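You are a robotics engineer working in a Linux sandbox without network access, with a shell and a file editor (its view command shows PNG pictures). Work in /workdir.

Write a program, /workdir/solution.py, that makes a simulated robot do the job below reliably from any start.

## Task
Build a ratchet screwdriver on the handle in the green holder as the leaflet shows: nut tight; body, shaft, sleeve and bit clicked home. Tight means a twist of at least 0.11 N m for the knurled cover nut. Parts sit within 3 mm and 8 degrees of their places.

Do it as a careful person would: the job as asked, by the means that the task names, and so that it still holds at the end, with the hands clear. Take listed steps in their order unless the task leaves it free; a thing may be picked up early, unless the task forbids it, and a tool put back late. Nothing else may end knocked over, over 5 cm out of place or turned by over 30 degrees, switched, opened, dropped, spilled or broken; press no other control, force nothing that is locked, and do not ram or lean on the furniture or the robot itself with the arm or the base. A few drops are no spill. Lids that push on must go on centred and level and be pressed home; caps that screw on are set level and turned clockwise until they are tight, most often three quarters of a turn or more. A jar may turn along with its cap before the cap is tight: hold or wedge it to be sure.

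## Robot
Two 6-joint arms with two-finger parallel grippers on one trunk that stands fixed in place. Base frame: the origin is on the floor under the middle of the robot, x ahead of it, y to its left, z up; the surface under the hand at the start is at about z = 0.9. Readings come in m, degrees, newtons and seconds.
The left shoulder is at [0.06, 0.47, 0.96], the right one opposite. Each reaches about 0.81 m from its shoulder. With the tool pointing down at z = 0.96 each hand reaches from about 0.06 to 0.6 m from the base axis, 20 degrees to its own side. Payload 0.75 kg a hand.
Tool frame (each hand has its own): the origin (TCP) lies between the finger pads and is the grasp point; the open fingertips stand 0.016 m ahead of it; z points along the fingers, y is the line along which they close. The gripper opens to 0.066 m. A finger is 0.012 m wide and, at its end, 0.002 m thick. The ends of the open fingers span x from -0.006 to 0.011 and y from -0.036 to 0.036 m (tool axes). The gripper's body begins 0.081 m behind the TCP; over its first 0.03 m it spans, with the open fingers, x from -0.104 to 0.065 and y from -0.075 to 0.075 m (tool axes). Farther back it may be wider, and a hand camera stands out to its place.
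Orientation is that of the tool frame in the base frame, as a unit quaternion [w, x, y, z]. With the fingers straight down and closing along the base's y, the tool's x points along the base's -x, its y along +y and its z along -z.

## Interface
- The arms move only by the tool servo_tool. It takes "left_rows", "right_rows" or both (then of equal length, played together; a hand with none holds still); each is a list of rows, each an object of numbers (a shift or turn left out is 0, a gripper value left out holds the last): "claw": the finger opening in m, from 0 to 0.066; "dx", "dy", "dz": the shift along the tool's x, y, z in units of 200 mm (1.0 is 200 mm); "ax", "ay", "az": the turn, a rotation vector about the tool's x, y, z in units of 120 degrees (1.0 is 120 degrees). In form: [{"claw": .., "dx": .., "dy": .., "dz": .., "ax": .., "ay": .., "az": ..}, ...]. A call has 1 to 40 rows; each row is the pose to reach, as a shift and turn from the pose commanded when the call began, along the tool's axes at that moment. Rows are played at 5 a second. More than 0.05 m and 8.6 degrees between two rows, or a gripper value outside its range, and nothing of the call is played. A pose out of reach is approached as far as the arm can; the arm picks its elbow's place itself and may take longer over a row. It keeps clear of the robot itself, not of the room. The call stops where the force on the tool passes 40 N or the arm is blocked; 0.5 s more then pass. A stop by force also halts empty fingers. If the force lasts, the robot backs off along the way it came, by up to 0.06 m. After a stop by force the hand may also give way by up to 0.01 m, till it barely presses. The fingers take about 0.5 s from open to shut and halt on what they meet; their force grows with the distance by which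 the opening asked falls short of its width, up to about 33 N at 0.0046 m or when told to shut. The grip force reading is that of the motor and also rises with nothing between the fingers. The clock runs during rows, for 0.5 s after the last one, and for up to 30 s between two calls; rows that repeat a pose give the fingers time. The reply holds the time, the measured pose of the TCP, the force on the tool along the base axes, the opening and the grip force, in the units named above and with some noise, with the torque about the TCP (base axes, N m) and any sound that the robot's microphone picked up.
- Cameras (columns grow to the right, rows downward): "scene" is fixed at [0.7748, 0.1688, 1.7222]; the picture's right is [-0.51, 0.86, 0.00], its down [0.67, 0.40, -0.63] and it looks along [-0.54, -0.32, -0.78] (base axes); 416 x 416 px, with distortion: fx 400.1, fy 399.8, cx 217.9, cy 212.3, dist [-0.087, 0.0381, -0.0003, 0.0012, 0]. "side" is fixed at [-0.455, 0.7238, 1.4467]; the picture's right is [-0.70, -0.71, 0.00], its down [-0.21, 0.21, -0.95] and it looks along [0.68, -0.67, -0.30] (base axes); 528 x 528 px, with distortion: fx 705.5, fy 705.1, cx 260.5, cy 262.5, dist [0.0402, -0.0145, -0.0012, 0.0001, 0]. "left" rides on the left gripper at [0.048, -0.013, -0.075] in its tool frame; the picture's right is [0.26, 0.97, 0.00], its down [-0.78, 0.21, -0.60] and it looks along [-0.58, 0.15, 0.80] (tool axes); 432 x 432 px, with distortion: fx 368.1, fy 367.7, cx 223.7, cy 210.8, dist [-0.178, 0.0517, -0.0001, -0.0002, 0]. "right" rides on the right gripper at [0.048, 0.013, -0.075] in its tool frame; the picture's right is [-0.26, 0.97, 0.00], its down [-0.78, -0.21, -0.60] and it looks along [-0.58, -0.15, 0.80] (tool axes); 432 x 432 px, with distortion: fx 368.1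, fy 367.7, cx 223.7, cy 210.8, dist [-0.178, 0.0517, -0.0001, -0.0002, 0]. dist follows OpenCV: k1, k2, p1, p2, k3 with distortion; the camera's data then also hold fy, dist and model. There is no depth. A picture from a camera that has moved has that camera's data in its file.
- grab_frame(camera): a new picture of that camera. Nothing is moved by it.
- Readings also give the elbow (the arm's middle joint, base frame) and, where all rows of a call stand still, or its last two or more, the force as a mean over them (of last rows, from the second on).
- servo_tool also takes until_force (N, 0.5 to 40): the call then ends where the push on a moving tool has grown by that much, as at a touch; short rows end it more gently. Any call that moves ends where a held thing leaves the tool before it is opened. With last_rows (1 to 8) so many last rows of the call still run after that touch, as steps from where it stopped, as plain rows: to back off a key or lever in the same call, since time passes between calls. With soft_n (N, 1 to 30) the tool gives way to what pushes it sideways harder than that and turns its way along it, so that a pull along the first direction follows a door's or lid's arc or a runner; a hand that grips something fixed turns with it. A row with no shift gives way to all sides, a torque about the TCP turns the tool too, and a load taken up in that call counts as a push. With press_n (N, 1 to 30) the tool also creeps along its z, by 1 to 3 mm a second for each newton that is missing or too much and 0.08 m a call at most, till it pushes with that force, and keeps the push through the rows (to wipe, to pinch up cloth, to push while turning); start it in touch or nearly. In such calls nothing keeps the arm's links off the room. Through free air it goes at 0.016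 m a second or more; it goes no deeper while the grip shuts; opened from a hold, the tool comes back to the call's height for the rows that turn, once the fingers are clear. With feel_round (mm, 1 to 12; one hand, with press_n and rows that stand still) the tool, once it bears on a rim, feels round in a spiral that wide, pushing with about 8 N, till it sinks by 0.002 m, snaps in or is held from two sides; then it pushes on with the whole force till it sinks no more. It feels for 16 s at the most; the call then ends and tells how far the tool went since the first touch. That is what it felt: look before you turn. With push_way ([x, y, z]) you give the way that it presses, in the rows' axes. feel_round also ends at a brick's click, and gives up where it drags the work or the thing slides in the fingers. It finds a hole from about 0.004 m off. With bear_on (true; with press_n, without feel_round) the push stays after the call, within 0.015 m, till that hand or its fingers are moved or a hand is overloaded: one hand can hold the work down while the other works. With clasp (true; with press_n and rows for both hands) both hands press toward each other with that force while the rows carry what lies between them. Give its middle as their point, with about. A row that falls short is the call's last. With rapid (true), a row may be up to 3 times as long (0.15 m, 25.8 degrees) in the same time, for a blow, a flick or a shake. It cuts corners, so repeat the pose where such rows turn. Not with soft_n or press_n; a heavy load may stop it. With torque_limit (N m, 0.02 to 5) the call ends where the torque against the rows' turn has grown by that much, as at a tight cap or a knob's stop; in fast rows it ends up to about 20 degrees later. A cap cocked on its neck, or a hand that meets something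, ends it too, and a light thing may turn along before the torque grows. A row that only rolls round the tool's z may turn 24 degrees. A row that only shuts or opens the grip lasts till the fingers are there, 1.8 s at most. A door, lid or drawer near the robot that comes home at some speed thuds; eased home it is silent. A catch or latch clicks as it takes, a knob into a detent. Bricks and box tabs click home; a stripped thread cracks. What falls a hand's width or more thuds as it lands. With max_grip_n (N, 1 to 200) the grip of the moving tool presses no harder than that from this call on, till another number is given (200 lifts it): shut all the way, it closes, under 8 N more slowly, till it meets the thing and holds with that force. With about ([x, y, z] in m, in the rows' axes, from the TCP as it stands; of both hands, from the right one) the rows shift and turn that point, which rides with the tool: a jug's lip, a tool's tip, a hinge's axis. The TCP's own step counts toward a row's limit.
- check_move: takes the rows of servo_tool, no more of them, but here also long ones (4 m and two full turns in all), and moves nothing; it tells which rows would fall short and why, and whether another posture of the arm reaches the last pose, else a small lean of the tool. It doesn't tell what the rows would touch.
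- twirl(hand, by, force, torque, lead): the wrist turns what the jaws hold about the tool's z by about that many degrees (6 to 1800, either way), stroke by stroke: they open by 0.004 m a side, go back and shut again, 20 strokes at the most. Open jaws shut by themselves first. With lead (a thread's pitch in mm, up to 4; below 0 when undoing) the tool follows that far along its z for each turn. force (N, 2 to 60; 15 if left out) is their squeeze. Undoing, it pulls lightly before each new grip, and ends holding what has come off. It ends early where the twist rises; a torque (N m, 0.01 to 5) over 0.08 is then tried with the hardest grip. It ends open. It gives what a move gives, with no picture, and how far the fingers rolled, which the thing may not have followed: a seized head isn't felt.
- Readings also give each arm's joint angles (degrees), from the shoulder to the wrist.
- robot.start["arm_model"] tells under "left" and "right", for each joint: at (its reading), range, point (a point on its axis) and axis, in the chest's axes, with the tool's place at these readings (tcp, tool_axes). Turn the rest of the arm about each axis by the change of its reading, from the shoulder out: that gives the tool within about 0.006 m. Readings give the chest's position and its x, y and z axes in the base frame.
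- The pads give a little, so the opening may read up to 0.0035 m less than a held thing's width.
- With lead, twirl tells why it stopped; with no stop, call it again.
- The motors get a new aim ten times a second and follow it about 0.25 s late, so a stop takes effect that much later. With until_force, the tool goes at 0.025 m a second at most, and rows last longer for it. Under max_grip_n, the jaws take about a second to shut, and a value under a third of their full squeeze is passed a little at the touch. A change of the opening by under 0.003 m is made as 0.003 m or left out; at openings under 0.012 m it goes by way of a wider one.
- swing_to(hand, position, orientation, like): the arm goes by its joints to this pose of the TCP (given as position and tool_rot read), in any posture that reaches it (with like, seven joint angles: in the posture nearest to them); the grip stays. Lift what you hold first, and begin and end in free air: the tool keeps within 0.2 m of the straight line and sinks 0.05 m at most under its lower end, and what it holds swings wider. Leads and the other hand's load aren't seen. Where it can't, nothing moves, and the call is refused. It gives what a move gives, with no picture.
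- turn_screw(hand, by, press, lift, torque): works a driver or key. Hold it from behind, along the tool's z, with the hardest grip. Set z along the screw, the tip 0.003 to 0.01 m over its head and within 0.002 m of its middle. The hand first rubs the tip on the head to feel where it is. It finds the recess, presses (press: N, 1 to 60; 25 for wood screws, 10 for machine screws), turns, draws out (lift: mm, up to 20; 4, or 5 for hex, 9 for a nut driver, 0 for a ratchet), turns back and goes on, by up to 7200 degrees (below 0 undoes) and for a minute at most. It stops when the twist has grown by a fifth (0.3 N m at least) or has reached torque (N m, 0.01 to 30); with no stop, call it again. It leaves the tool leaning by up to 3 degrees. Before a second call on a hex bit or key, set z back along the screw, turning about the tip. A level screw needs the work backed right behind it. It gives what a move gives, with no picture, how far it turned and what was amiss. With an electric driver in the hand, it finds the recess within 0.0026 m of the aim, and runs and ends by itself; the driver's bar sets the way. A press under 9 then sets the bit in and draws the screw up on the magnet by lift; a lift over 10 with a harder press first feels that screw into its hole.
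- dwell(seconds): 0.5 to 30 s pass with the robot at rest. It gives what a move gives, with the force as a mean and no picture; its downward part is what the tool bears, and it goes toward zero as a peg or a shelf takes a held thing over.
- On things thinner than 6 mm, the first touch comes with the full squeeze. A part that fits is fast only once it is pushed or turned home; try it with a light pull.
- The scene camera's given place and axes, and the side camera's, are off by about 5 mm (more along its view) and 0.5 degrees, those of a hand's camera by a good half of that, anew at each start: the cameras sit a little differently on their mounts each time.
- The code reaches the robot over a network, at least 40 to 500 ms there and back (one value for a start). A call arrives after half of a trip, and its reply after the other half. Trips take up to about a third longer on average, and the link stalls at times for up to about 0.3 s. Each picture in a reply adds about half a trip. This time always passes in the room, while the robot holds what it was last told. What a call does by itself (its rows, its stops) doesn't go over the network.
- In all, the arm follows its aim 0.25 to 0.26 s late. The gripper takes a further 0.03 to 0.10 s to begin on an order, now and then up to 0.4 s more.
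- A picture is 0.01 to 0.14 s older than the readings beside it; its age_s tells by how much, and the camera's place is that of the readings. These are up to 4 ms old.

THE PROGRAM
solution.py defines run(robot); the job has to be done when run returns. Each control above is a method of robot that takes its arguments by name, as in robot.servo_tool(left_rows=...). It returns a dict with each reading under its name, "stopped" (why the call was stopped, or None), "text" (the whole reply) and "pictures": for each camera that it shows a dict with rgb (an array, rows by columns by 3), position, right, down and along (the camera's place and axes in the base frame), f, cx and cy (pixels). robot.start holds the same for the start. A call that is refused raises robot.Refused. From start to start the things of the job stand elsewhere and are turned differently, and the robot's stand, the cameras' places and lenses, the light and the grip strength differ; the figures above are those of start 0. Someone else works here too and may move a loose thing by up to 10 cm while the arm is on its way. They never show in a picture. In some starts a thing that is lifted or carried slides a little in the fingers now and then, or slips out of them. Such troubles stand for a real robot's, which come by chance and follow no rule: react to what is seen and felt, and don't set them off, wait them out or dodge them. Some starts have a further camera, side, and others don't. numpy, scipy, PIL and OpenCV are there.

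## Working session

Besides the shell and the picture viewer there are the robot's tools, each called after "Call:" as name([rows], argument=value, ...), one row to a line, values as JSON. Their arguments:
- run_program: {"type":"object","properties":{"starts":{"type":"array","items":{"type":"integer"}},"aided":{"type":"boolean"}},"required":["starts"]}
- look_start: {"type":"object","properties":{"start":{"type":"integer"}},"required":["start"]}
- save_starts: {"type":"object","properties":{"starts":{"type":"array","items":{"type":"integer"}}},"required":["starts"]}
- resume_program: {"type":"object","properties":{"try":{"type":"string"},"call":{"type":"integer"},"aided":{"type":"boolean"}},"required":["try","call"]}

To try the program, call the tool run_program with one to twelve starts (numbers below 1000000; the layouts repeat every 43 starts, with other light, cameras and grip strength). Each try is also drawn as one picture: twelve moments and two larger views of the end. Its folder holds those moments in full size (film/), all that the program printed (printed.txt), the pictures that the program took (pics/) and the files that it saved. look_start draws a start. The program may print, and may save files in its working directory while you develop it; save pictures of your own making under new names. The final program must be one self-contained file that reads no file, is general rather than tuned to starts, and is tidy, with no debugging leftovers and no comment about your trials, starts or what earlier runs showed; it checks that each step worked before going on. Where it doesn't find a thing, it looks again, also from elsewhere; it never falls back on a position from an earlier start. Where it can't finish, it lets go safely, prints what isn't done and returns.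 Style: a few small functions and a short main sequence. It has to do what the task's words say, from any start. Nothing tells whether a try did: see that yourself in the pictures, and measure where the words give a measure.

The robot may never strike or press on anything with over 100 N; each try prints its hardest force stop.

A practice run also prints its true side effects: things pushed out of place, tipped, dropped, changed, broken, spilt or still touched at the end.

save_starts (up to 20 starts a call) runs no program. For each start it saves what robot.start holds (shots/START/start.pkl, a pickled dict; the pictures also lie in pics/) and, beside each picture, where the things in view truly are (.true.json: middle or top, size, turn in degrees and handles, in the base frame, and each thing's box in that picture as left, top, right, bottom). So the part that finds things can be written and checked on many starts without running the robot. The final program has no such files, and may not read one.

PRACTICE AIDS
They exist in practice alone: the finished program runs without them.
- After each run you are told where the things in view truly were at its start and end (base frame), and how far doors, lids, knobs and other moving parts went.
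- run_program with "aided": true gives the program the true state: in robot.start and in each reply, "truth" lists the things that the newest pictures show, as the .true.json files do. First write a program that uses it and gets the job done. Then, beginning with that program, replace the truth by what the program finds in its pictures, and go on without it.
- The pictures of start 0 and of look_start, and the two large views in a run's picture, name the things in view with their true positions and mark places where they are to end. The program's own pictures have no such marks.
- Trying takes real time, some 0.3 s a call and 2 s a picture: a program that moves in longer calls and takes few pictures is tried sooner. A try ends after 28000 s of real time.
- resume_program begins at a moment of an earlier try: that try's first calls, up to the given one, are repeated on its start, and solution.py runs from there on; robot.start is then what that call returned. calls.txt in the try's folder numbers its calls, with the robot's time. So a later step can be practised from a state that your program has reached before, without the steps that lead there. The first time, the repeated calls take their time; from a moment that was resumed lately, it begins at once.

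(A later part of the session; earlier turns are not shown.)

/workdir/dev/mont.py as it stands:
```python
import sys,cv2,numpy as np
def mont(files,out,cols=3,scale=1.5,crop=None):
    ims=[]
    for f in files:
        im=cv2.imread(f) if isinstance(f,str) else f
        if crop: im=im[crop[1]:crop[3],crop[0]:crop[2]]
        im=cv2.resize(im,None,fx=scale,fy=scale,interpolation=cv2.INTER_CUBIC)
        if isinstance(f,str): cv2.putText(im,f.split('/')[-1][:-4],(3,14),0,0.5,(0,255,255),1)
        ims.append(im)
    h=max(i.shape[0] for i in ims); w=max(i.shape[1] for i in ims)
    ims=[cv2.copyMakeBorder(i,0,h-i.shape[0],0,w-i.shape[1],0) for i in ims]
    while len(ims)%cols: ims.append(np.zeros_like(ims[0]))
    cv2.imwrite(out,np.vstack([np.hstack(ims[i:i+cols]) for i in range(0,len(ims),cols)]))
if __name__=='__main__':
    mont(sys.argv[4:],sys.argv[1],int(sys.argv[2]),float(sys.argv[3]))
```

Call:
run_program(starts=[0,2,3,6,8,11,12,14,15,16,17,18], aided=true)

```text
start 0: the program ran to its end; ended at 2381 s after 494 calls; force stops 0; side effects: none; picture: runs/036_start0/film.png
truly, at the start (base frame, m): small bronze bush middle [0.365, 0.202, 0.931], turned -90.0 degrees; steel pawl middle [0.365, 0.157, 0.929], turned -90.0 degrees; steel pawl middle [0.365, 0.112, 0.929], turned -90.0 degrees; ratchet gear middle [0.425, 0.132, 0.932], turned -90.0 degrees; fluted selector collar middle [0.425, 0.034, 0.932], turned -90.0 degrees; rod magnet middle [0.365, 0.067, 0.928], turned -90.0 degrees; ratchet body middle [0.425, 0.192, 0.927], turned -90.0 degrees; knurled cover nut middle [0.425, -0.024, 0.934], turned -90.0 degrees; screwdriver shaft middle [0.425, 0.082, 0.95], turned -90.0 degrees; bit holder sleeve middle [0.365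, 0.022, 0.94], turned -90.0 degrees; new cross-head bit middle [0.426, -0.101, 0.903], turned 69.0 degrees; deep nineteen millimetre socket middle [0.374, -0.581, 0.938], turned -99.0 degrees; beige parts board middle [0.395, 0.092, 0.912], turned -90.0 degrees; deep twenty-four millimetre socket middle [0.449, -0.581, 0.938], turned -79.0 degrees; short twelve millimetre socket middle [0.313, -0.639, 0.919], turned -96.0 degrees; short twenty-two millimetre socket middle [0.385, -0.638, 0.919], turned -98.0 degrees
truly, at the end (base frame, m): small bronze bush middle [0.365, 0.202, 0.931], turned -90.0 degrees; steel pawl middle [0.365, 0.157, 0.929], turned -90.0 degrees; steel pawl middle [0.365, 0.112, 0.929], turned -90.0 degrees; ratchet gear middle [0.425, 0.131, 0.932], turned -86.0 degrees; fluted selector collar middle [0.425, 0.034, 0.932], turned -90.0 degrees; rod magnet middle [0.365, 0.067, 0.928], turned -90.0 degrees; ratchet body middle [0.416, 0.16, 0.942], turned 26.0 degrees; knurled cover nut middle [0.425, -0.024, 0.934], turned -90.0 degrees; screwdriver shaft middle [0.425, 0.082, 0.95], turned -90.0 degrees; bit holder sleeve middle [0.365, 0.022, 0.94], turned -90.0 degrees; new cross-head bit middle [0.426, -0.101, 0.903], turned 69.0 degrees; deep nineteen millimetre socket middle [0.374, -0.581, 0.938], turned -99.0 degrees; short twelve millimetre socket middle [0.313, -0.639, 0.919], turned -96.0 degrees; deep twenty-four millimetre socket middle [0.449, -0.581, 0.938], turned -79.0 degrees; short twenty-two millimetre socket middle [0.385, -0.638, 0.919], turned -98.0 degrees; deep seventeen millimetre socket middle [0.452, -0.639, 0.938], turned -78.0 degrees
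stopped in row 6 (left hand): the held thing left the tool; the commanded pose is now the measured one
the body is not to be seen
the body is not to be seen
the body is not to be seen
the body is not to be seen
the body is not to be seen
Not done: body, bush, pawl 1, pawl 2, gear, collar, nut, shaft, magnet, sleeve, bit

start 2: the program ran to its end; ended at 1239 s after 624 calls; force stops 0; side effects: none; picture: runs/036_start2/film.png
truly, at the start (base frame, m): small bronze bush middle [0.387, 0.071, 0.931], turned -83.0 degrees; steel pawl middle [0.392, 0.026, 0.929], turned -83.0 degrees; steel pawl middle [0.397, -0.019, 0.929], turned -83.0 degrees; ratchet gear middle [0.455, 0.008, 0.932], turned -83.0 degrees; fluted selector collar middle [0.466, -0.089, 0.932], turned -83.0 degrees; rod magnet middle [0.403, -0.063, 0.928], turned -83.0 degrees; ratchet body middle [0.448, 0.068, 0.927], turned -83.0 degrees; knurled cover nut middle [0.473, -0.147, 0.934], turned -83.0 degrees; screwdriver shaft middle [0.46, -0.042, 0.95], turned -83.0 degrees; bit holder sleeve middle [0.408, -0.108, 0.94], turned -83.0 degrees; new cross-head bit middle [0.484, -0.278, 0.903], turned 162.0 degrees; bare screwdriver handle middle [0.423, -0.32, 0.962], turned -90.0 degrees; beige parts board middle [0.43, -0.035, 0.912], turned -83.0 degrees
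truly, at the end (base frame, m): small bronze bush middle [0.423, -0.32, 1.025], turned -153.0 degrees; steel pawl middle [0.424, -0.31, 1.033], turned -91.0 degrees; steel pawl middle [0.423, -0.33, 1.033], turned -90.0 degrees; ratchet gear middle [0.423, -0.32, 1.038], turned -75.0 degrees; fluted selector collar middle [0.423, -0.32, 1.026], turned -92.0 degrees; rod magnet middle [0.423, -0.32, 1.113], turned -110.0 degrees; ratchet body middle [0.423, -0.32, 1.017], turned -91.0 degrees; knurled cover nut middle [0.423, -0.32, 1.042], turned -91.0 degrees; screwdriver shaft middle [0.423, -0.321, 1.078], turned -75.0 degrees; bit holder sleeve middle [0.423, -0.321, 1.118], turned -76.0 degrees; new cross-head bit middle [0.423, -0.321, 1.132], turned 47.0 degrees; bare screwdriver handle middle [0.423, -0.32, 0.962], turned -91.0 degrees; deep nineteen millimetre socket middle [0.424, -0.731, 0.938], turned -99.0 degrees; screwdriver leaflet middle [0.64, -0.35, 1.033], turned -90.0 degrees; deep twenty-four millimetre socket middle [0.499, -0.731, 0.938], turned -79.0 degrees; short twelve millimetre socket middle [0.363, -0.789, 0.919], turned -96.0 degrees
the bit is not where it was

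start 3: the program ran to its end; ended at 1588 s after 774 calls; force stops 0; side effects: none; picture: runs/036_start3/film.png
truly, at the start (base frame, m): small bronze bush middle [0.332, 0.205, 0.931], turned -90.0 degrees; steel pawl middle [0.332, 0.16, 0.929], turned -90.0 degrees; steel pawl middle [0.332, 0.115, 0.929], turned -90.0 degrees; ratchet gear middle [0.392, 0.136, 0.932], turned -90.0 degrees; fluted selector collar middle [0.392, 0.038, 0.932], turned -90.0 degrees; rod magnet middle [0.332, 0.07, 0.928], turned -90.0 degrees; ratchet body middle [0.392, 0.196, 0.927], turned -90.0 degrees; knurled cover nut middle [0.392, -0.02, 0.934], turned -90.0 degrees; screwdriver shaft middle [0.392, 0.086, 0.95], turned -90.0 degrees; bit holder sleeve middle [0.332, 0.025, 0.94], turned -90.0 degrees; new cross-head bit middle [0.356, -0.079, 0.903], turned -97.0 degrees; bare screwdriver handle middle [0.373, -0.17, 0.962], turned -90.0 degrees; beige parts board middle [0.362, 0.095, 0.912], turned -90.0 degrees; screwdriver leaflet middle [0.571, -0.199, 1.033], turned -86.0 degrees
truly, at the end (base frame, m): small bronze bush middle [0.373, -0.17, 1.025], turned 167.0 degrees; steel pawl middle [0.373, -0.16, 1.033], turned 91.0 degrees; steel pawl middle [0.373, -0.18, 1.033], turned 90.0 degrees; ratchet gear middle [0.373, -0.17, 1.038], turned -85.0 degrees; fluted selector collar middle [0.373, -0.17, 1.026], turned -90.0 degrees; rod magnet middle [0.373, -0.17, 1.113], turned -120.0 degrees; ratchet body middle [0.373, -0.17, 1.017], turned -90.0 degrees; knurled cover nut middle [0.373, -0.17, 1.042], turned -90.0 degrees; screwdriver shaft middle [0.373, -0.17, 1.078], turned -86.0 degrees; bit holder sleeve middle [0.373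, -0.17, 1.118], turned -87.0 degrees; new cross-head bit middle [0.373, -0.17, 1.132], turned 93.0 degrees; deep nineteen millimetre socket middle [0.374, -0.581, 0.938], turned -99.0 degrees; short twelve millimetre socket middle [0.313, -0.639, 0.919], turned -96.0 degrees; deep twenty-four millimetre socket middle [0.449, -0.581, 0.938], turned -79.0 degrees; short twenty-two millimetre socket middle [0.385, -0.638, 0.919], turned -98.0 degrees; deep seventeen millimetre socket middle [0.452, -0.639, 0.938], turned -78.0 degrees
the bush is not where it was

start 6: the program ran to its end; ended at 2066 s after 889 calls; force stops 0; side effects: none; picture: runs/036_start6/film.png
truly, at the start (base frame, m): small bronze bush middle [0.4, 0.18, 0.931], turned -94.0 degrees; steel pawl middle [0.397, 0.135, 0.929], turned -94.0 degrees; steel pawl middle [0.394, 0.09, 0.929], turned -94.0 degrees; ratchet gear middle [0.455, 0.105, 0.932], turned -94.0 degrees; fluted selector collar middle [0.448, 0.008, 0.932], turned -94.0 degrees; rod magnet middle [0.39, 0.045, 0.928], turned -94.0 degrees; ratchet body middle [0.459, 0.165, 0.927], turned -94.0 degrees; knurled cover nut middle [0.444, -0.05, 0.934], turned -94.0 degrees; screwdriver shaft middle [0.451, 0.055, 0.95], turned -94.0 degrees; bit holder sleeve middle [0.387, 0.0, 0.94], turned -94.0 degrees; new cross-head bit middle [0.514, -0.12, 0.903], turned 6.0 degrees; bare screwdriver handle middle [0.423, -0.22, 0.962], turned -90.0 degrees; beige parts board middle [0.422, 0.068, 0.912], turned -94.0 degrees; screwdriver leaflet middle [0.637, -0.268, 1.033], turned -90.0 degrees
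truly, at the end (base frame, m): small bronze bush middle [0.423, -0.22, 1.025], turned -29.0 degrees; steel pawl middle [0.423, -0.21, 1.033], turned 89.0 degrees; steel pawl middle [0.423, -0.23, 1.033], turned 90.0 degrees; ratchet gear middle [0.423, -0.22, 1.038], turned -92.0 degrees; fluted selector collar middle [0.423, -0.22, 1.026], turned -94.0 degrees; rod magnet middle [0.423, -0.22, 1.113], turned -126.0 degrees; ratchet body middle [0.423, -0.22, 1.017], turned -91.0 degrees; knurled cover nut middle [0.423, -0.22, 1.042], turned -142.0 degrees; screwdriver shaft middle [0.423, -0.22, 1.078], turned -92.0 degrees; bit holder sleeve middle [0.423, -0.22, 1.118], turned -91.0 degrees; new cross-head bit middle [0.423, -0.22, 1.132], turned 29.0 degrees; deep nineteen millimetre socket middle [0.424, -0.631, 0.938], turned -99.0 degrees; bare screwdriver handle middle [0.423, -0.22, 0.962], turned -90.0 degrees; short twelve millimetre socket middle [0.363, -0.689, 0.919], turned -96.0 degrees; deep twenty-four millimetre socket middle [0.499, -0.631, 0.938], turned -79.0 degrees; short twenty-two millimetre socket middle [0.435, -0.688, 0.919], turned -98.0 degrees
the fingers have missed the bit

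start 8: the program ran to its end; ended at 1838 s after 815 calls; force stops 0; side effects: none; picture: runs/036_start8/film.png
truly, at the start (base frame, m): small bronze bush middle [0.41, 0.228, 0.931], turned -87.0 degrees; steel pawl middle [0.412, 0.183, 0.929], turned -87.0 degrees; steel pawl middle [0.415, 0.138, 0.929], turned -87.0 degrees; ratchet gear middle [0.474, 0.162, 0.932], turned -87.0 degrees; fluted selector collar middle [0.479, 0.064, 0.932], turned -87.0 degrees; rod magnet middle [0.418, 0.093, 0.928], turned -87.0 degrees; ratchet body middle [0.47, 0.222, 0.927], turned -87.0 degrees; knurled cover nut middle [0.483, 0.006, 0.934], turned -87.0 degrees; screwdriver shaft middle [0.477, 0.112, 0.95], turned -87.0 degrees; bit holder sleeve middle [0.42, 0.049, 0.94], turned -87.0 degrees; new cross-head bit middle [0.409, -0.1, 0.903], turned 61.0 degrees; deep nineteen millimetre socket middle [0.424, -0.581, 0.938], turned -99.0 degrees; short twelve millimetre socket middle [0.363, -0.639, 0.919], turned -96.0 degrees; beige parts board middle [0.446, 0.12, 0.912], turned -87.0 degrees; deep twenty-four millimetre socket middle [0.499, -0.581, 0.938], turned -79.0 degrees; short twenty-two millimetre socket middle [0.435, -0.638, 0.919], turned -98.0 degrees
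truly, at the end (base frame, m): small bronze bush middle [0.423, -0.17, 1.025], turned -122.0 degrees; steel pawl middle [0.423, -0.161, 1.033], turned 89.0 degrees; steel pawl middle [0.423, -0.18, 1.033], turned 89.0 degrees; ratchet gear middle [0.423, -0.17, 1.038], turned -148.0 degrees; fluted selector collar middle [0.423, -0.17, 1.026], turned -93.0 degrees; rod magnet middle [0.423, -0.17, 1.113], turned -122.0 degrees; ratchet body middle [0.423, -0.17, 1.017], turned -91.0 degrees; knurled cover nut middle [0.423, -0.17, 1.042], turned -121.0 degrees; screwdriver shaft middle [0.423, -0.17, 1.078], turned -88.0 degrees; bit holder sleeve middle [0.423, -0.17, 1.118], turned -90.0 degrees; new cross-head bit middle [0.423, -0.17, 1.132], turned 32.0 degrees; deep nineteen millimetre socket middle [0.424, -0.581, 0.938], turned -99.0 degrees; short twelve millimetre socket middle [0.363, -0.639, 0.919], turned -96.0 degrees; deep twenty-four millimetre socket middle [0.499, -0.581, 0.938], turned -79.0 degrees; short twenty-two millimetre socket middle [0.435, -0.638, 0.919], turned -98.0 degrees; short nineteen millimetre socket middle [0.363, -0.7, 0.919], turned -94.0 degrees

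start 11: the program ran to its end; ended at 1842 s after 834 calls; force stops 0; side effects: none; picture: runs/036_start11/film.png
truly, at the start (base frame, m): small bronze bush middle [0.39, 0.162, 0.931], turned -90.0 degrees; steel pawl middle [0.39, 0.117, 0.929], turned -90.0 degrees; steel pawl middle [0.39, 0.072, 0.929], turned -90.0 degrees; ratchet gear middle [0.45, 0.092, 0.932], turned -90.0 degrees; fluted selector collar middle [0.449, -0.006, 0.932], turned -90.0 degrees; rod magnet middle [0.39, 0.027, 0.928], turned -90.0 degrees; ratchet body middle [0.45, 0.152, 0.927], turned -90.0 degrees; knurled cover nut middle [0.449, -0.064, 0.934], turned -90.0 degrees; screwdriver shaft middle [0.45, 0.042, 0.95], turned -90.0 degrees; bit holder sleeve middle [0.389, -0.018, 0.94], turned -90.0 degrees; new cross-head bit middle [0.466, -0.156, 0.903], turned 138.0 degrees; bare screwdriver handle middle [0.423, -0.22, 0.962], turned -90.0 degrees; beige parts board middle [0.42, 0.052, 0.912], turned -90.0 degrees; screwdriver leaflet middle [0.622, -0.247, 1.033], turned -91.0 degrees
truly, at the end (base frame, m): small bronze bush middle [0.423, -0.22, 1.025], turned -58.0 degrees; steel pawl middle [0.423, -0.21, 1.033], turned 90.0 degrees; steel pawl middle [0.423, -0.23, 1.033], turned 90.0 degrees; ratchet gear middle [0.423, -0.22, 1.038], turned -150.0 degrees; fluted selector collar middle [0.423, -0.22, 1.026], turned -91.0 degrees; ratchet body middle [0.423, -0.22, 1.017], turned -90.0 degrees; knurled cover nut middle [0.423, -0.22, 1.042], turned -92.0 degrees; screwdriver shaft middle [0.423, -0.22, 1.078], turned -91.0 degrees; bit holder sleeve middle [0.423, -0.22, 1.118], turned -90.0 degrees; new cross-head bit middle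 [0.423, -0.22, 1.132], turned 93.0 degrees; deep nineteen millimetre socket middle [0.424, -0.631, 0.938], turned -99.0 degrees; bare screwdriver handle middle [0.423, -0.22, 0.962], turned -90.0 degrees; short twelve millimetre socket middle [0.363, -0.689, 0.919], turned -96.0 degrees; deep twenty-four millimetre socket middle [0.499, -0.631, 0.938], turned -79.0 degrees; short twenty-two millimetre socket middle [0.435, -0.688, 0.919], turned -98.0 degrees; short nineteen millimetre socket middle [0.363, -0.75, 0.919], turned -94.0 degrees
the fingers have missed the bit

start 12: the program ran to its end; ended at 2215 s after 433 calls; force stops 0; side effects: none; picture: runs/036_start12/film.png
truly, at the start (base frame, m): small bronze bush middle [0.407, 0.189, 0.931], turned -102.0 degrees; steel pawl middle [0.398, 0.145, 0.929], turned -102.0 degrees; steel pawl middle [0.388, 0.101, 0.929], turned -102.0 degrees; ratchet gear middle [0.451, 0.108, 0.932], turned -102.0 degrees; fluted selector collar middle [0.43, 0.012, 0.932], turned -102.0 degrees; rod magnet middle [0.379, 0.057, 0.928], turned -102.0 degrees; ratchet body middle [0.464, 0.167, 0.927], turned -102.0 degrees; knurled cover nut middle [0.418, -0.044, 0.934], turned -102.0 degrees; screwdriver shaft middle [0.44, 0.059, 0.95], turned -102.0 degrees; bit holder sleeve middle [0.369, 0.013, 0.94], turned -102.0 degrees; new cross-head bit middle [0.346, -0.105, 0.903], turned -152.0 degrees; bare screwdriver handle middle [0.423, -0.22, 0.962], turned -90.0 degrees; beige parts board middle [0.413, 0.075, 0.912], turned -102.0 degrees
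truly, at the end (base frame, m): small bronze bush middle [0.407, 0.189, 0.931], turned -102.0 degrees; steel pawl middle [0.398, 0.145, 0.929], turned -102.0 degrees; steel pawl middle [0.388, 0.101, 0.929], turned -102.0 degrees; ratchet gear middle [0.451, 0.108, 0.932], turned -102.0 degrees; fluted selector collar middle [0.43, 0.012, 0.932], turned -102.0 degrees; rod magnet middle [0.379, 0.057, 0.928], turned -102.0 degrees; ratchet body middle [0.463, 0.167, 0.927], turned -109.0 degrees; knurled cover nut middle [0.418, -0.044, 0.934], turned -102.0 degrees; screwdriver shaft middle [0.44, 0.059, 0.95], turned -102.0 degrees; bit holder sleeve middle [0.369, 0.013, 0.94], turned -102.0 degrees; new cross-head bit middle [0.346, -0.105, 0.903], turned -152.0 degrees; deep nineteen millimetre socket middle [0.424, -0.631, 0.938], turned -99.0 degrees; bare screwdriver handle middle [0.423, -0.22, 0.962], turned -90.0 degrees; short twelve millimetre socket middle [0.363, -0.689, 0.919], turned -96.0 degrees; deep twenty-four millimetre socket middle [0.499, -0.631, 0.938], turned -79.0 degrees; short twenty-two millimetre socket middle [0.435, -0.688, 0.919], turned -98.0 degrees
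truly, parts that move: purple case lid turns from 0 (shut) to 191 (open) degrees: 190.6 at the start, 190.6 to 190.6 on the way, 190.6 at the end
stopped in row 5 (left hand): the held thing left the tool; the commanded pose is now the measured one
the body is not to be seen
the body is not to be seen
the body is not to be seen
the body is not to be seen
the body is not to be seen
Not done: body, bush, pawl 1, pawl 2, gear, collar, nut, shaft, magnet, sleeve, bit

start 14: the program ran to its end; ended at 1805 s after 759 calls; force stops 0; side effects: none; picture: runs/036_start14/film.png
truly, at the start (base frame, m): small bronze bush middle [0.388, 0.137, 0.931], turned -97.0 degrees; steel pawl middle [0.382, 0.093, 0.929], turned -97.0 degrees; steel pawl middle [0.377, 0.048, 0.929], turned -97.0 degrees; ratchet gear middle [0.439, 0.06, 0.932], turned -97.0 degrees; fluted selector collar middle [0.427, -0.037, 0.932], turned -97.0 degrees; rod magnet middle [0.371, 0.003, 0.928], turned -97.0 degrees; ratchet body middle [0.446, 0.12, 0.927], turned -97.0 degrees; knurled cover nut middle [0.419, -0.094, 0.934], turned -97.0 degrees; screwdriver shaft middle [0.432, 0.011, 0.95], turned -97.0 degrees; bit holder sleeve middle [0.365, -0.041, 0.94], turned -97.0 degrees; new cross-head bit middle [0.513, -0.087, 0.903], turned -173.0 degrees; bare screwdriver handle middle [0.423, -0.22, 0.962], turned -90.0 degrees; beige parts board middle [0.404, 0.024, 0.912], turned -97.0 degrees; screwdriver leaflet middle [0.64, -0.25, 1.033], turned -90.0 degrees
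truly, at the end (base frame, m): small bronze bush middle [0.423, -0.22, 1.025], turned -152.0 degrees; steel pawl middle [0.423, -0.21, 1.033], turned 88.0 degrees; steel pawl middle [0.423, -0.23, 1.033], turned 89.0 degrees; ratchet gear middle [0.423, -0.22, 1.038], turned -87.0 degrees; fluted selector collar middle [0.423, -0.22, 1.026], turned -91.0 degrees; ratchet body middle [0.423, -0.22, 1.017], turned -91.0 degrees; knurled cover nut middle [0.423, -0.22, 1.042], turned -122.0 degrees; screwdriver shaft middle [0.423, -0.22, 1.078], turned -87.0 degrees; bit holder sleeve middle [0.423, -0.22, 1.118], turned -90.0 degrees; new cross-head bit middle [0.423, -0.22, 1.132], turned 30.0 degrees; deep nineteen millimetre socket middle [0.424, -0.631, 0.938], turned -99.0 degrees; bare screwdriver handle middle [0.423, -0.22, 0.962], turned -91.0 degrees; short twelve millimetre socket middle [0.363, -0.689, 0.919], turned -96.0 degrees; deep twenty-four millimetre socket middle [0.499, -0.631, 0.938], turned -79.0 degrees; short twenty-two millimetre socket middle [0.435, -0.688, 0.919], turned -98.0 degrees; short nineteen millimetre socket middle [0.363, -0.75, 0.919], turned -94.0 degrees
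the bush is not where it was
the bit is not where it was

start 15: the program ran to its end; ended at 1443 s after 676 calls; force stops 0; side effects: none; picture: runs/036_start15/film.png
truly, at the start (base frame, m): small bronze bush middle [0.376, 0.145, 0.931], turned -80.0 degrees; steel pawl middle [0.384, 0.1, 0.929], turned -80.0 degrees; steel pawl middle [0.392, 0.056, 0.929], turned -80.0 degrees; ratchet gear middle [0.448, 0.087, 0.932], turned -80.0 degrees; fluted selector collar middle [0.465, -0.01, 0.932], turned -80.0 degrees; rod magnet middle [0.4, 0.012, 0.928], turned -80.0 degrees; ratchet body middle [0.437, 0.146, 0.927], turned -80.0 degrees; knurled cover nut middle [0.476, -0.067, 0.934], turned -80.0 degrees; screwdriver shaft middle [0.457, 0.037, 0.95], turned -80.0 degrees; bit holder sleeve middle [0.409, -0.032, 0.94], turned -80.0 degrees; new cross-head bit middle [0.504, -0.166, 0.903], turned -87.0 degrees; bare screwdriver handle middle [0.423, -0.22, 0.962], turned -90.0 degrees; beige parts board middle [0.425, 0.042, 0.912], turned -80.0 degrees; screwdriver leaflet middle [0.631, -0.277, 1.033], turned -89.0 degrees
truly, at the end (base frame, m): small bronze bush middle [0.422, -0.22, 1.025], turned -103.0 degrees; steel pawl middle [0.423, -0.21, 1.033], turned 90.0 degrees; steel pawl middle [0.423, -0.23, 1.033], turned -90.0 degrees; ratchet gear middle [0.422, -0.22, 1.038], turned -149.0 degrees; fluted selector collar middle [0.423, -0.22, 1.026], turned -93.0 degrees; rod magnet middle [0.422, -0.22, 1.113], turned -123.0 degrees; ratchet body middle [0.423, -0.22, 1.017], turned -90.0 degrees; knurled cover nut middle [0.423, -0.22, 1.042], turned -90.0 degrees; screwdriver shaft middle [0.422, -0.221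, 1.078], turned -89.0 degrees; bit holder sleeve middle [0.422, -0.221, 1.118], turned -90.0 degrees; new cross-head bit middle [0.504, -0.166, 0.903], turned -87.0 degrees; deep nineteen millimetre socket middle [0.424, -0.631, 0.938], turned -99.0 degrees; bare screwdriver handle middle [0.423, -0.22, 0.962], turned -90.0 degrees; short twelve millimetre socket middle [0.363, -0.689, 0.919], turned -96.0 degrees; deep twenty-four millimetre socket middle [0.499, -0.631, 0.938], turned -79.0 degrees; short twenty-two millimetre socket middle [0.435, -0.688, 0.919], turned -98.0 degrees
the bush is not where it was
the way is blocked
the way is blocked
the way is blocked
the way is blocked
the way is blocked
the way is blocked
Not done: bit

start 16: the program ran to its end; ended at 2020 s after 845 calls; force stops 0; side effects: none; picture: runs/036_start16/film.png
truly, at the start (base frame, m): small bronze bush middle [0.394, 0.226, 0.931], turned -91.0 degrees; steel pawl middle [0.394, 0.181, 0.929], turned -91.0 degrees; steel pawl middle [0.393, 0.136, 0.929], turned -91.0 degrees; ratchet gear middle [0.453, 0.155, 0.932], turned -91.0 degrees; fluted selector collar middle [0.452, 0.057, 0.932], turned -91.0 degrees; rod magnet middle [0.392, 0.091, 0.928], turned -91.0 degrees; ratchet body middle [0.454, 0.215, 0.927], turned -91.0 degrees; knurled cover nut middle [0.451, -0.001, 0.934], turned -91.0 degrees; screwdriver shaft middle [0.453, 0.105, 0.95], turned -91.0 degrees; bit holder sleeve middle [0.392, 0.046, 0.94], turned -91.0 degrees; new cross-head bit middle [0.367, -0.098, 0.903], turned -14.0 degrees; deep nineteen millimetre socket middle [0.424, -0.581, 0.938], turned -99.0 degrees; short twelve millimetre socket middle [0.363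, -0.639, 0.919], turned -96.0 degrees; beige parts board middle [0.423, 0.115, 0.912], turned -91.0 degrees; deep twenty-four millimetre socket middle [0.499, -0.581, 0.938], turned -79.0 degrees; short twenty-two millimetre socket middle [0.435, -0.638, 0.919], turned -98.0 degrees
truly, at the end (base frame, m): small bronze bush middle [0.423, -0.17, 1.025], turned -91.0 degrees; steel pawl middle [0.423, -0.16, 1.033], turned 89.0 degrees; steel pawl middle [0.423, -0.18, 1.033], turned 88.0 degrees; ratchet gear middle [0.423, -0.17, 1.038], turned -153.0 degrees; fluted selector collar middle [0.423, -0.17, 1.026], turned -79.0 degrees; rod magnet middle [0.423, -0.17, 1.113], turned -127.0 degrees; ratchet body middle [0.423, -0.17, 1.017], turned -91.0 degrees; knurled cover nut middle [0.423, -0.17, 1.042], turned -92.0 degrees; screwdriver shaft middle [0.423, -0.17, 1.078], turned -92.0 degrees; bit holder sleeve middle [0.423, -0.17, 1.118], turned -95.0 degrees; new cross-head bit middle [0.423, -0.17, 1.132], turned 84.0 degrees; deep nineteen millimetre socket middle [0.424, -0.581, 0.938], turned -99.0 degrees; short twelve millimetre socket middle [0.363, -0.639, 0.919], turned -96.0 degrees; deep twenty-four millimetre socket middle [0.499, -0.581, 0.938], turned -79.0 degrees; short twenty-two millimetre socket middle [0.435, -0.638, 0.919], turned -98.0 degrees; short nineteen millimetre socket middle [0.363, -0.7, 0.919], turned -94.0 degrees
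stopped in row 8 (right hand): the held thing left the tool; the commanded pose is now the measured one
the bit is not where it was

start 17: the program ran to its end; ended at 1243 s after 548 calls; force stops 0; side effects: none; picture: runs/036_start17/film.png
truly, at the start (base frame, m): small bronze bush middle [0.366, 0.242, 0.931], turned -100.0 degrees; steel pawl middle [0.358, 0.198, 0.929], turned -100.0 degrees; steel pawl middle [0.35, 0.153, 0.929], turned -100.0 degrees; ratchet gear middle [0.413, 0.162, 0.932], turned -100.0 degrees; fluted selector collar middle [0.396, 0.066, 0.932], turned -100.0 degrees; rod magnet middle [0.342, 0.109, 0.928], turned -100.0 degrees; ratchet body middle [0.424, 0.221, 0.927], turned -100.0 degrees; knurled cover nut middle [0.385, 0.009, 0.934], turned -100.0 degrees; screwdriver shaft middle [0.404, 0.113, 0.95], turned -100.0 degrees; bit holder sleeve middle [0.335, 0.065, 0.94], turned -100.0 degrees; new cross-head bit middle [0.261, -0.003, 0.903], turned -83.0 degrees; deep nineteen millimetre socket middle [0.374, -0.581, 0.938], turned -99.0 degrees; beige parts board middle [0.376, 0.128, 0.912], turned -100.0 degrees; deep twenty-four millimetre socket middle [0.449, -0.581, 0.938], turned -79.0 degrees; short twelve millimetre socket middle [0.313, -0.639, 0.919], turned -96.0 degrees; short twenty-two millimetre socket middle [0.385, -0.638, 0.919], turned -98.0 degrees
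truly, at the end (base frame, m): small bronze bush middle [0.373, -0.17, 1.025], turned 177.0 degrees; steel pawl middle [0.374, -0.16, 1.033], turned 84.0 degrees; steel pawl middle [0.373, -0.18, 1.033], turned 86.0 degrees; ratchet gear middle [0.374, -0.17, 1.038], turned -145.0 degrees; fluted selector collar middle [0.373, -0.17, 1.026], turned -95.0 degrees; rod magnet middle [0.342, 0.109, 0.928], turned -100.0 degrees; ratchet body middle [0.373, -0.17, 1.017], turned -94.0 degrees; knurled cover nut middle [0.373, -0.17, 1.042], turned -141.0 degrees; screwdriver shaft middle [0.404, 0.113, 0.95], turned -100.0 degrees; bit holder sleeve middle [0.334, 0.065, 0.94], turned -100.0 degrees; new cross-head bit middle [0.261, -0.003, 0.903], turned -83.0 degrees; deep nineteen millimetre socket middle [0.374, -0.581, 0.938], turned -99.0 degrees; short twelve millimetre socket middle [0.313, -0.639, 0.919], turned -96.0 degrees; deep twenty-four millimetre socket middle [0.449, -0.581, 0.938], turned -79.0 degrees; short twenty-two millimetre socket middle [0.385, -0.638, 0.919], turned -98.0 degrees; deep seventeen millimetre socket middle [0.452, -0.639, 0.938], turned -78.0 degrees
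the shaft is not where it was
the shaft is not where it was
the shaft is not where it was
the shaft is not where it was
the shaft is not where it was
the shaft is not where it was
Not done: shaft, magnet, sleeve, bit

start 18: the program ran to its end; ended at 1967 s after 884 calls; force stops 0; side effects: none; picture: runs/036_start18/film.png
truly, at the start (base frame, m): small bronze bush middle [0.412, 0.176, 0.931], turned -91.0 degrees; steel pawl middle [0.411, 0.131, 0.929], turned -91.0 degrees; steel pawl middle [0.41, 0.086, 0.929], turned -91.0 degrees; ratchet gear middle [0.47, 0.105, 0.932], turned -91.0 degrees; fluted selector collar middle [0.468, 0.007, 0.932], turned -91.0 degrees; rod magnet middle [0.409, 0.041, 0.928], turned -91.0 degrees; ratchet body middle [0.471, 0.165, 0.927], turned -91.0 degrees; knurled cover nut middle [0.467, -0.051, 0.934], turned -91.0 degrees; screwdriver shaft middle [0.469, 0.055, 0.95], turned -91.0 degrees; bit holder sleeve middle [0.408, -0.004, 0.94], turned -91.0 degrees; new cross-head bit middle [0.356, -0.122, 0.903], turned 75.0 degrees; bare screwdriver handle middle [0.423, -0.22, 0.962], turned -90.0 degrees; beige parts board middle [0.439, 0.066, 0.912], turned -91.0 degrees; screwdriver leaflet middle [0.594, -0.33, 1.033], turned -95.0 degrees
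truly, at the end (base frame, m): small bronze bush middle [0.423, -0.22, 1.025], turned -116.0 degrees; steel pawl middle [0.423, -0.21, 1.033], turned 89.0 degrees; steel pawl middle [0.423, -0.23, 1.033], turned 89.0 degrees; ratchet gear middle [0.423, -0.22, 1.038], turned -145.0 degrees; fluted selector collar middle [0.423, -0.22, 1.026], turned -91.0 degrees; rod magnet middle [0.423, -0.219, 1.113], turned -120.0 degrees; ratchet body middle [0.423, -0.22, 1.017], turned -91.0 degrees; knurled cover nut middle [0.423, -0.22, 1.042], turned -107.0 degrees; screwdriver shaft middle [0.423, -0.219, 1.078], turned -85.0 degrees; bit holder sleeve middle [0.423, -0.219, 1.118], turned -84.0 degrees; new cross-head bit middle [0.423, -0.219, 1.132], turned 157.0 degrees; deep nineteen millimetre socket middle [0.424, -0.631, 0.938], turned -99.0 degrees; bare screwdriver handle middle [0.423, -0.22, 0.962], turned -91.0 degrees; short twelve millimetre socket middle [0.363, -0.689, 0.919], turned -96.0 degrees; deep twenty-four millimetre socket middle [0.499, -0.631, 0.938], turned -79.0 degrees; screwdriver leaflet middle [0.594, -0.33, 1.033], turned -95.0 degrees
the bit is not where it was
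the bit is not to be seen
```

```bash
cd /workdir; for s in 0 12; do echo == $s; sed -n '/MOUNT body/,$p' runs/036_start$s/log.txt | cut -c1-190 | sed 's/ T \[/ [/' | head -24; done
```

```text
== 0
MOUNT body call 22 clock 68.0 real 150
 plan body left cost 56 lean 10 10 w31 to table up [0.29, 0.013, 0.9] [-37, 17, 88, -2, 65, 9] [-64, 26, 75, 4, 70, -20] 24s
   look 19 l d4.0 [-5.8 -1.2 -1.3 -0.3 0.4 -0.2] 0.64  body:0.58 [0.1 -0.1 -0.0 -0.1 0.2 -0.1] [0.425, 0.192] y-90 t0 z0.905
   look 20 l d0.7 [-0.3 -0.3 0.1 -0.0 -0.0 -0.1] 0.64  body:0.59 [0.0 0.1 -0.0 0.0 -0.1 0.1] [0.425, 0.192] y-90 t0 z0.905
   look 21 l d0.8 [-0.3 0.0 0.0 0.1 -0.0 0.0] 0.67  body:0.65 [0.1 0.0 -0.0 0.1 -0.0 0.1] [0.425, 0.192] y-90 t0 z0.905
  picked F[1.7, -1.2, -1.8] w29.6
     < 38 stopped in row 6 (left hand): the held thing left the tool; the commanded pose is now the measured one
!! stopped in row 6 (left hand): the held thing left the tool; the commanded pose is now the measured one call 38
 recover [None, 'body'] [66.0, 0.0]
MOUNT body call 42 clock 124.9 real 197
 find body
   look 22 l d1.6 [-0.1 0.9 -1.7 0.3 -0.4 0.1] 0.51  body:0.20 [2.7 2.1 -0.0 0.3 -0.2 3.1] [0.416, 0.16] y26 t96 z0.92
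   look 23 l d0.5 [-0.0 -0.0 0.0 -0.0 0.0 0.0] 0.52  body:0.20 [0.1 0.0 -0.0 0.0 -0.2 -0.2] [0.416, 0.16] y26 t96 z0.92
    among 20 19 19 21 20 20 19 19 18 19 19 19 19 20 18 19 20 20 [0.2 0.0 -0.0 -0.1 -0.2 -0.4] yaw 3
   look 24 l d3.0 [1.5 0.4 -0.9 0.1 -0.1 0.0] 0.66  board:0.95 [0.395, 0.092] y-90 t0 z0.9
   sight 25 0.35 0.28 0.27 0.34 0.23 0.30 ([0.352, 0.269, 0.919], np.float64(-0.1), -89) 5s
   sight 26 0.54 0.49 0.25 0.20 0.24 0.22 ([0.422, 0.173, 0.945], np.float64(-0.1), -92) 6s
   sight 27 0.23 0.18 0.14 0.12 0.13 0.14 ([0.406, 0.044, 0.945], np.float64(-0.1), 53) 5s
   sight 28 0.20 0.17 0.24 0.31 0.25 0.25 ([0.422, 0.195, 0.945], np.float64(-0.1), -91) 4s
   sight 29 0.13 0.12 0.22 0.15 0.11 0.11 ([0.398, 0.247, 0.919], np.float64(-0.1), -91) 4s
   look 30 l d3.2 [-0.5 0.7 -0.8 0.3 -0.5 0.1] 0.64  board:0.93 [0.395, 0.092] y-90 t0 z0.9
   sight 31 0.52 0.51 0.49 0.16 0.31 0.21 ([0.422, 0.172, 0.945], np.float64(-0.1), -91) 8s
   sight 32 0.52 0.51 0.50 0.19 0.21 0.21 ([0.423, 0.172, 0.945], np.float64(-0.1), -91) 7s
   look 33 l d4.0 [-2.0 -7.7 -0.9 0.7 -0.1 0.4] 0.64  board:0.93 [0.395, 0.092] y-90 t0 z0.9
== 12
MOUNT body call 31 clock 113.2 real 237
 plan body left cost 76 lean 10 10 w31 to table up [0.361, 0.043, 0.925] [-37, 26, 75, -1, 70, 5] [-56, 28, 67, 5, 76, -27] 23s
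   look 21 l d4.0 [-4.1 -0.3 -0.0 0.3 -0.2 -0.1] 0.66  body:0.64 [0.2 0.1 -0.1 0.5 -0.2 0.2] [0.464, 0.167] y-102 t0 z0.905
   look 22 l d0.8 [-0.1 0.1 0.2 -0.0 -0.0 0.0] 0.67  body:0.64 [-0.0 0.0 -0.0 0.0 0.0 0.0] [0.464, 0.167] y-102 t0 z0.905
   look 23 l d0.7 [0.1 0.2 0.0 -0.1 -0.0 -0.0] 0.70  body:0.68 [0.0 0.1 0.0 0.1 0.1 0.0] [0.464, 0.167] y-102 t0 z0.905
  picked F[5.1, -5.3, 0.8] w29.5
     < 44 stopped in row 5 (left hand): the held thing left the tool; the commanded pose is now the measured one
!! stopped in row 5 (left hand): the held thing left the tool; the commanded pose is now the measured one call 44
 recover [None, 'body'] [65.9, 0.0]
MOUNT body call 48 clock 166.6 real 282
 find body
   look 24 l d1.5 [0.3 0.5 -0.8 -0.4 0.1 0.0] 0.46/0.48  body:0.10 [-2.0 -0.3 0.0 -0.3 0.2 1.8] [0.463, 0.167] y-109 t0 z0.905
   look 25 l d0.5 [-0.1 -0.0 0.0 0.0 -0.0 -0.0] 0.46/0.46  body:0.10 [0.1 0.0 -0.0 -0.1 0.2 -0.1] [0.463, 0.167] y-109 t0 z0.905
    among 11 9 9 9 8 9 9 8 10 11 9 9 9 9 10 9 10 11 [0.2 0.0 -0.0 -0.1 0.3 -0.4] yaw 1
   look 26 l d4.0 [0.3 -2.4 -1.5 -0.5 0.1 -0.0] 0.72  board:0.93 [0.413, 0.075] y-102 t0 z0.9
   sight 27 0.08 0.13 0.13 0.07 0.13 0.05 ([0.375, -0.237, 0.919], np.float64(-0.1), -69) 3s
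   sight 28 0.19 0.19 0.13 0.15 0.11 0.18 ([0.479, -0.045, 0.919], np.float64(-0.1), -143) 1s
   sight 29 0.11 0.11 0.13 0.21 0.13 0.15 ([0.467, -0.056, 0.919], np.float64(-0.1), 110) 4s
   sight 30 0.16 0.17 0.15 0.13 0.14 0.14 ([0.32, 0.128, 0.919], np.float64(-0.1), -12) 3s
   sight 31 0.28 0.31 0.33 0.31 0.30 0.19 ([0.468, 0.108, 0.945], np.float64(-0.1), 93) 6s
   look 32 l d2.8 [1.0 -0.3 0.4 0.0 0.3 -0.0] 0.75  board:0.97 [0.413, 0.075] y-102 t0 z0.9
   sight 33 0.21 0.23 0.18 0.10 0.13 0.17 ([0.474, -0.076, 0.919], np.float64(-0.1), 168) 4s
   sight 34 0.25 0.24 0.15 0.17 0.12 0.16 ([0.488, -0.013, 0.919], np.float64(-0.1), 167) 3s
   sight 35 0.16 0.09 0.19 0.09 0.09 0.08 ([0.516, -0.229, 0.919], np.float64(-0.1), 173) 2s
```

```bash
cd /workdir; sed -n '/MOUNT shaft/,$p' runs/036_start17/log.txt | cut -c1-190 | sed 's/ T \[/ [/' | head -24; echo; grep -E "^ plan bit|^ plan none|found" runs/036_start15/log.txt | cut -c1-190 | head -5
```

```text
MOUNT shaft call 504 clock 1124.7 real 999
 plan shaft left cost 61 lean 10 10 w11 to board up [0.325, 0.021, 0.917] [-47, 21, 81, 2, 68, -9] [-59, 27, 70, -2, 72, 10] 8s
   look 122 l d2.7 [-2.7 3.6 -1.5 0.3 0.3 0.1] 0.44/0.45  shaft:0.37 [0.4 -0.5 0.0 0.2 0.2 0.0] [0.404, 0.113] y-100 t0 z0.913
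!! the shaft is not where it was call 508
 recover [None, None] [49.9, 25.6]
MOUNT shaft call 511 clock 1148.3 real 1017
 find shaft
   look 123 l d1.4 [-1.1 -1.7 1.3 -0.4 -0.4 -0.3] 0.56 board:0.89 shaft:0.52 [-0.4 0.1 -0.0 -0.2 -0.1 0.0] [0.404, 0.113] y-100 t0 z0.913
   look 124 l d0.5 [0.0 -0.0 -0.0 0.0 -0.0 -0.0] 0.58 board:0.89 shaft:0.52 [-0.0 -0.1 -0.0 -0.0 -0.1 0.0] [0.404, 0.113] y-100 t0 z0.913
    among 52 53 53 52 53 53 [0.0 -0.2 -0.0 -0.0 -0.1 0.0] yaw -8
 found [0.4   0.116 0.913] [0.404, 0.113] y-100 t0 z0.913
 plan shaft left cost 61 lean 10 10 w11 to board up [0.325, 0.021, 0.917] [-47, 21, 81, 1, 68, -9] [-59, 27, 70, -2, 72, 10] 13s
   look 125 l d1.6 [0.2 0.1 -0.2 -0.0 -0.2 -0.0] 0.52/0.51  shaft:0.38 [0.4 -0.1 0.0 0.1 0.3 -0.0] [0.404, 0.113] y-100 t0 z0.913
!! the shaft is not where it was call 515
 recover [None, None] [49.9, 25.6]
MOUNT shaft call 518 clock 1165.5 real 1048
 find shaft
   look 126 l d1.6 [-0.3 -0.3 -0.1 0.0 -0.0 0.0] 0.58 board:0.89 shaft:0.54 [-0.2 -0.0 -0.0 -0.2 -0.6 0.0] [0.404, 0.113] y-100 t0 z0.913
   look 127 l d0.5 [-0.0 0.0 0.0 0.0 0.0 0.0] 0.58 board:0.89 shaft:0.54 [0.0 -0.0 -0.0 0.0 0.0 0.0] [0.404, 0.113] y-100 t0 z0.913
    among 54 53 53 54 53 53 [0.0 -0.0 -0.0 0.0 -0.0 0.0] yaw -8
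 found [0.4   0.116 0.913] [0.404, 0.113] y-100 t0 z0.913
 plan shaft left cost 61 lean 10 10 w11 to board up [0.325, 0.021, 0.917] [-47, 21, 81, 2, 67, -9] [-59, 27, 70, -2, 72, 10] 12s
   look 128 l d1.5 [0.1 0.0 -0.5 -0.1 -0.2 -0.1] 0.49/0.49  shaft:0.36 [0.2 -0.0 0.0 0.2 0.4 -0.0] [0.404, 0.113] y-100 t0 z0.913
!! the shaft is not where it was call 522

 found [ 0.513 -0.172  0.903] T [0.504, -0.166] y-87 t90 z0.9
 plan bit right cost 227 lean 21 21 w8 to table  [0.396, -0.003, 0.928] [42, 35, 67, -21, 74, 38] [57, 30, 72, -9, 59, -22] 25s
 found [ 0.318 -0.049  0.9  ] T [0.32, -0.045] y-88 t0 z0.9
 plan bit right cost 228 lean 21 21 w8 to table  [0.396, -0.003, 0.928] [42, 36, 67, -22, 75, 40] [57, 30, 72, -9, 59, -22] 22s
 plan bit right cost 228 lean 21 21 w8 to table  [0.396, -0.003, 0.928] [42, 36, 67, -22, 75, 40] [57, 30, 72, -9, 59, -22] 25s
```

```bash
cd /workdir; ls runs/036_start0/02[2-9]*.jpg runs/036_start12/02[4-6]*.jpg runs/036_start17/12[2-3]*.jpg; python dev/mont.py v/a.png 3 0.6 runs/036_start0/022*.jpg runs/036_start0/026*.jpg runs/036_start0/031*.jpg runs/036_start12/024*.jpg runs/036_start17/122*.jpg runs/036_start17/123*.jpg
```

```text
runs/036_start0/022body.jpg
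runs/036_start0/023body.jpg
runs/036_start0/024board.jpg
runs/036_start0/025sight.jpg
runs/036_start0/026sight.jpg
runs/036_start0/027sight.jpg
runs/036_start0/028sight.jpg
runs/036_start0/029sight.jpg
runs/036_start12/024body.jpg
runs/036_start12/025body.jpg
runs/036_start12/026board.jpg
runs/036_start17/122shaft.jpg
runs/036_start17/123shaft.jpg
```

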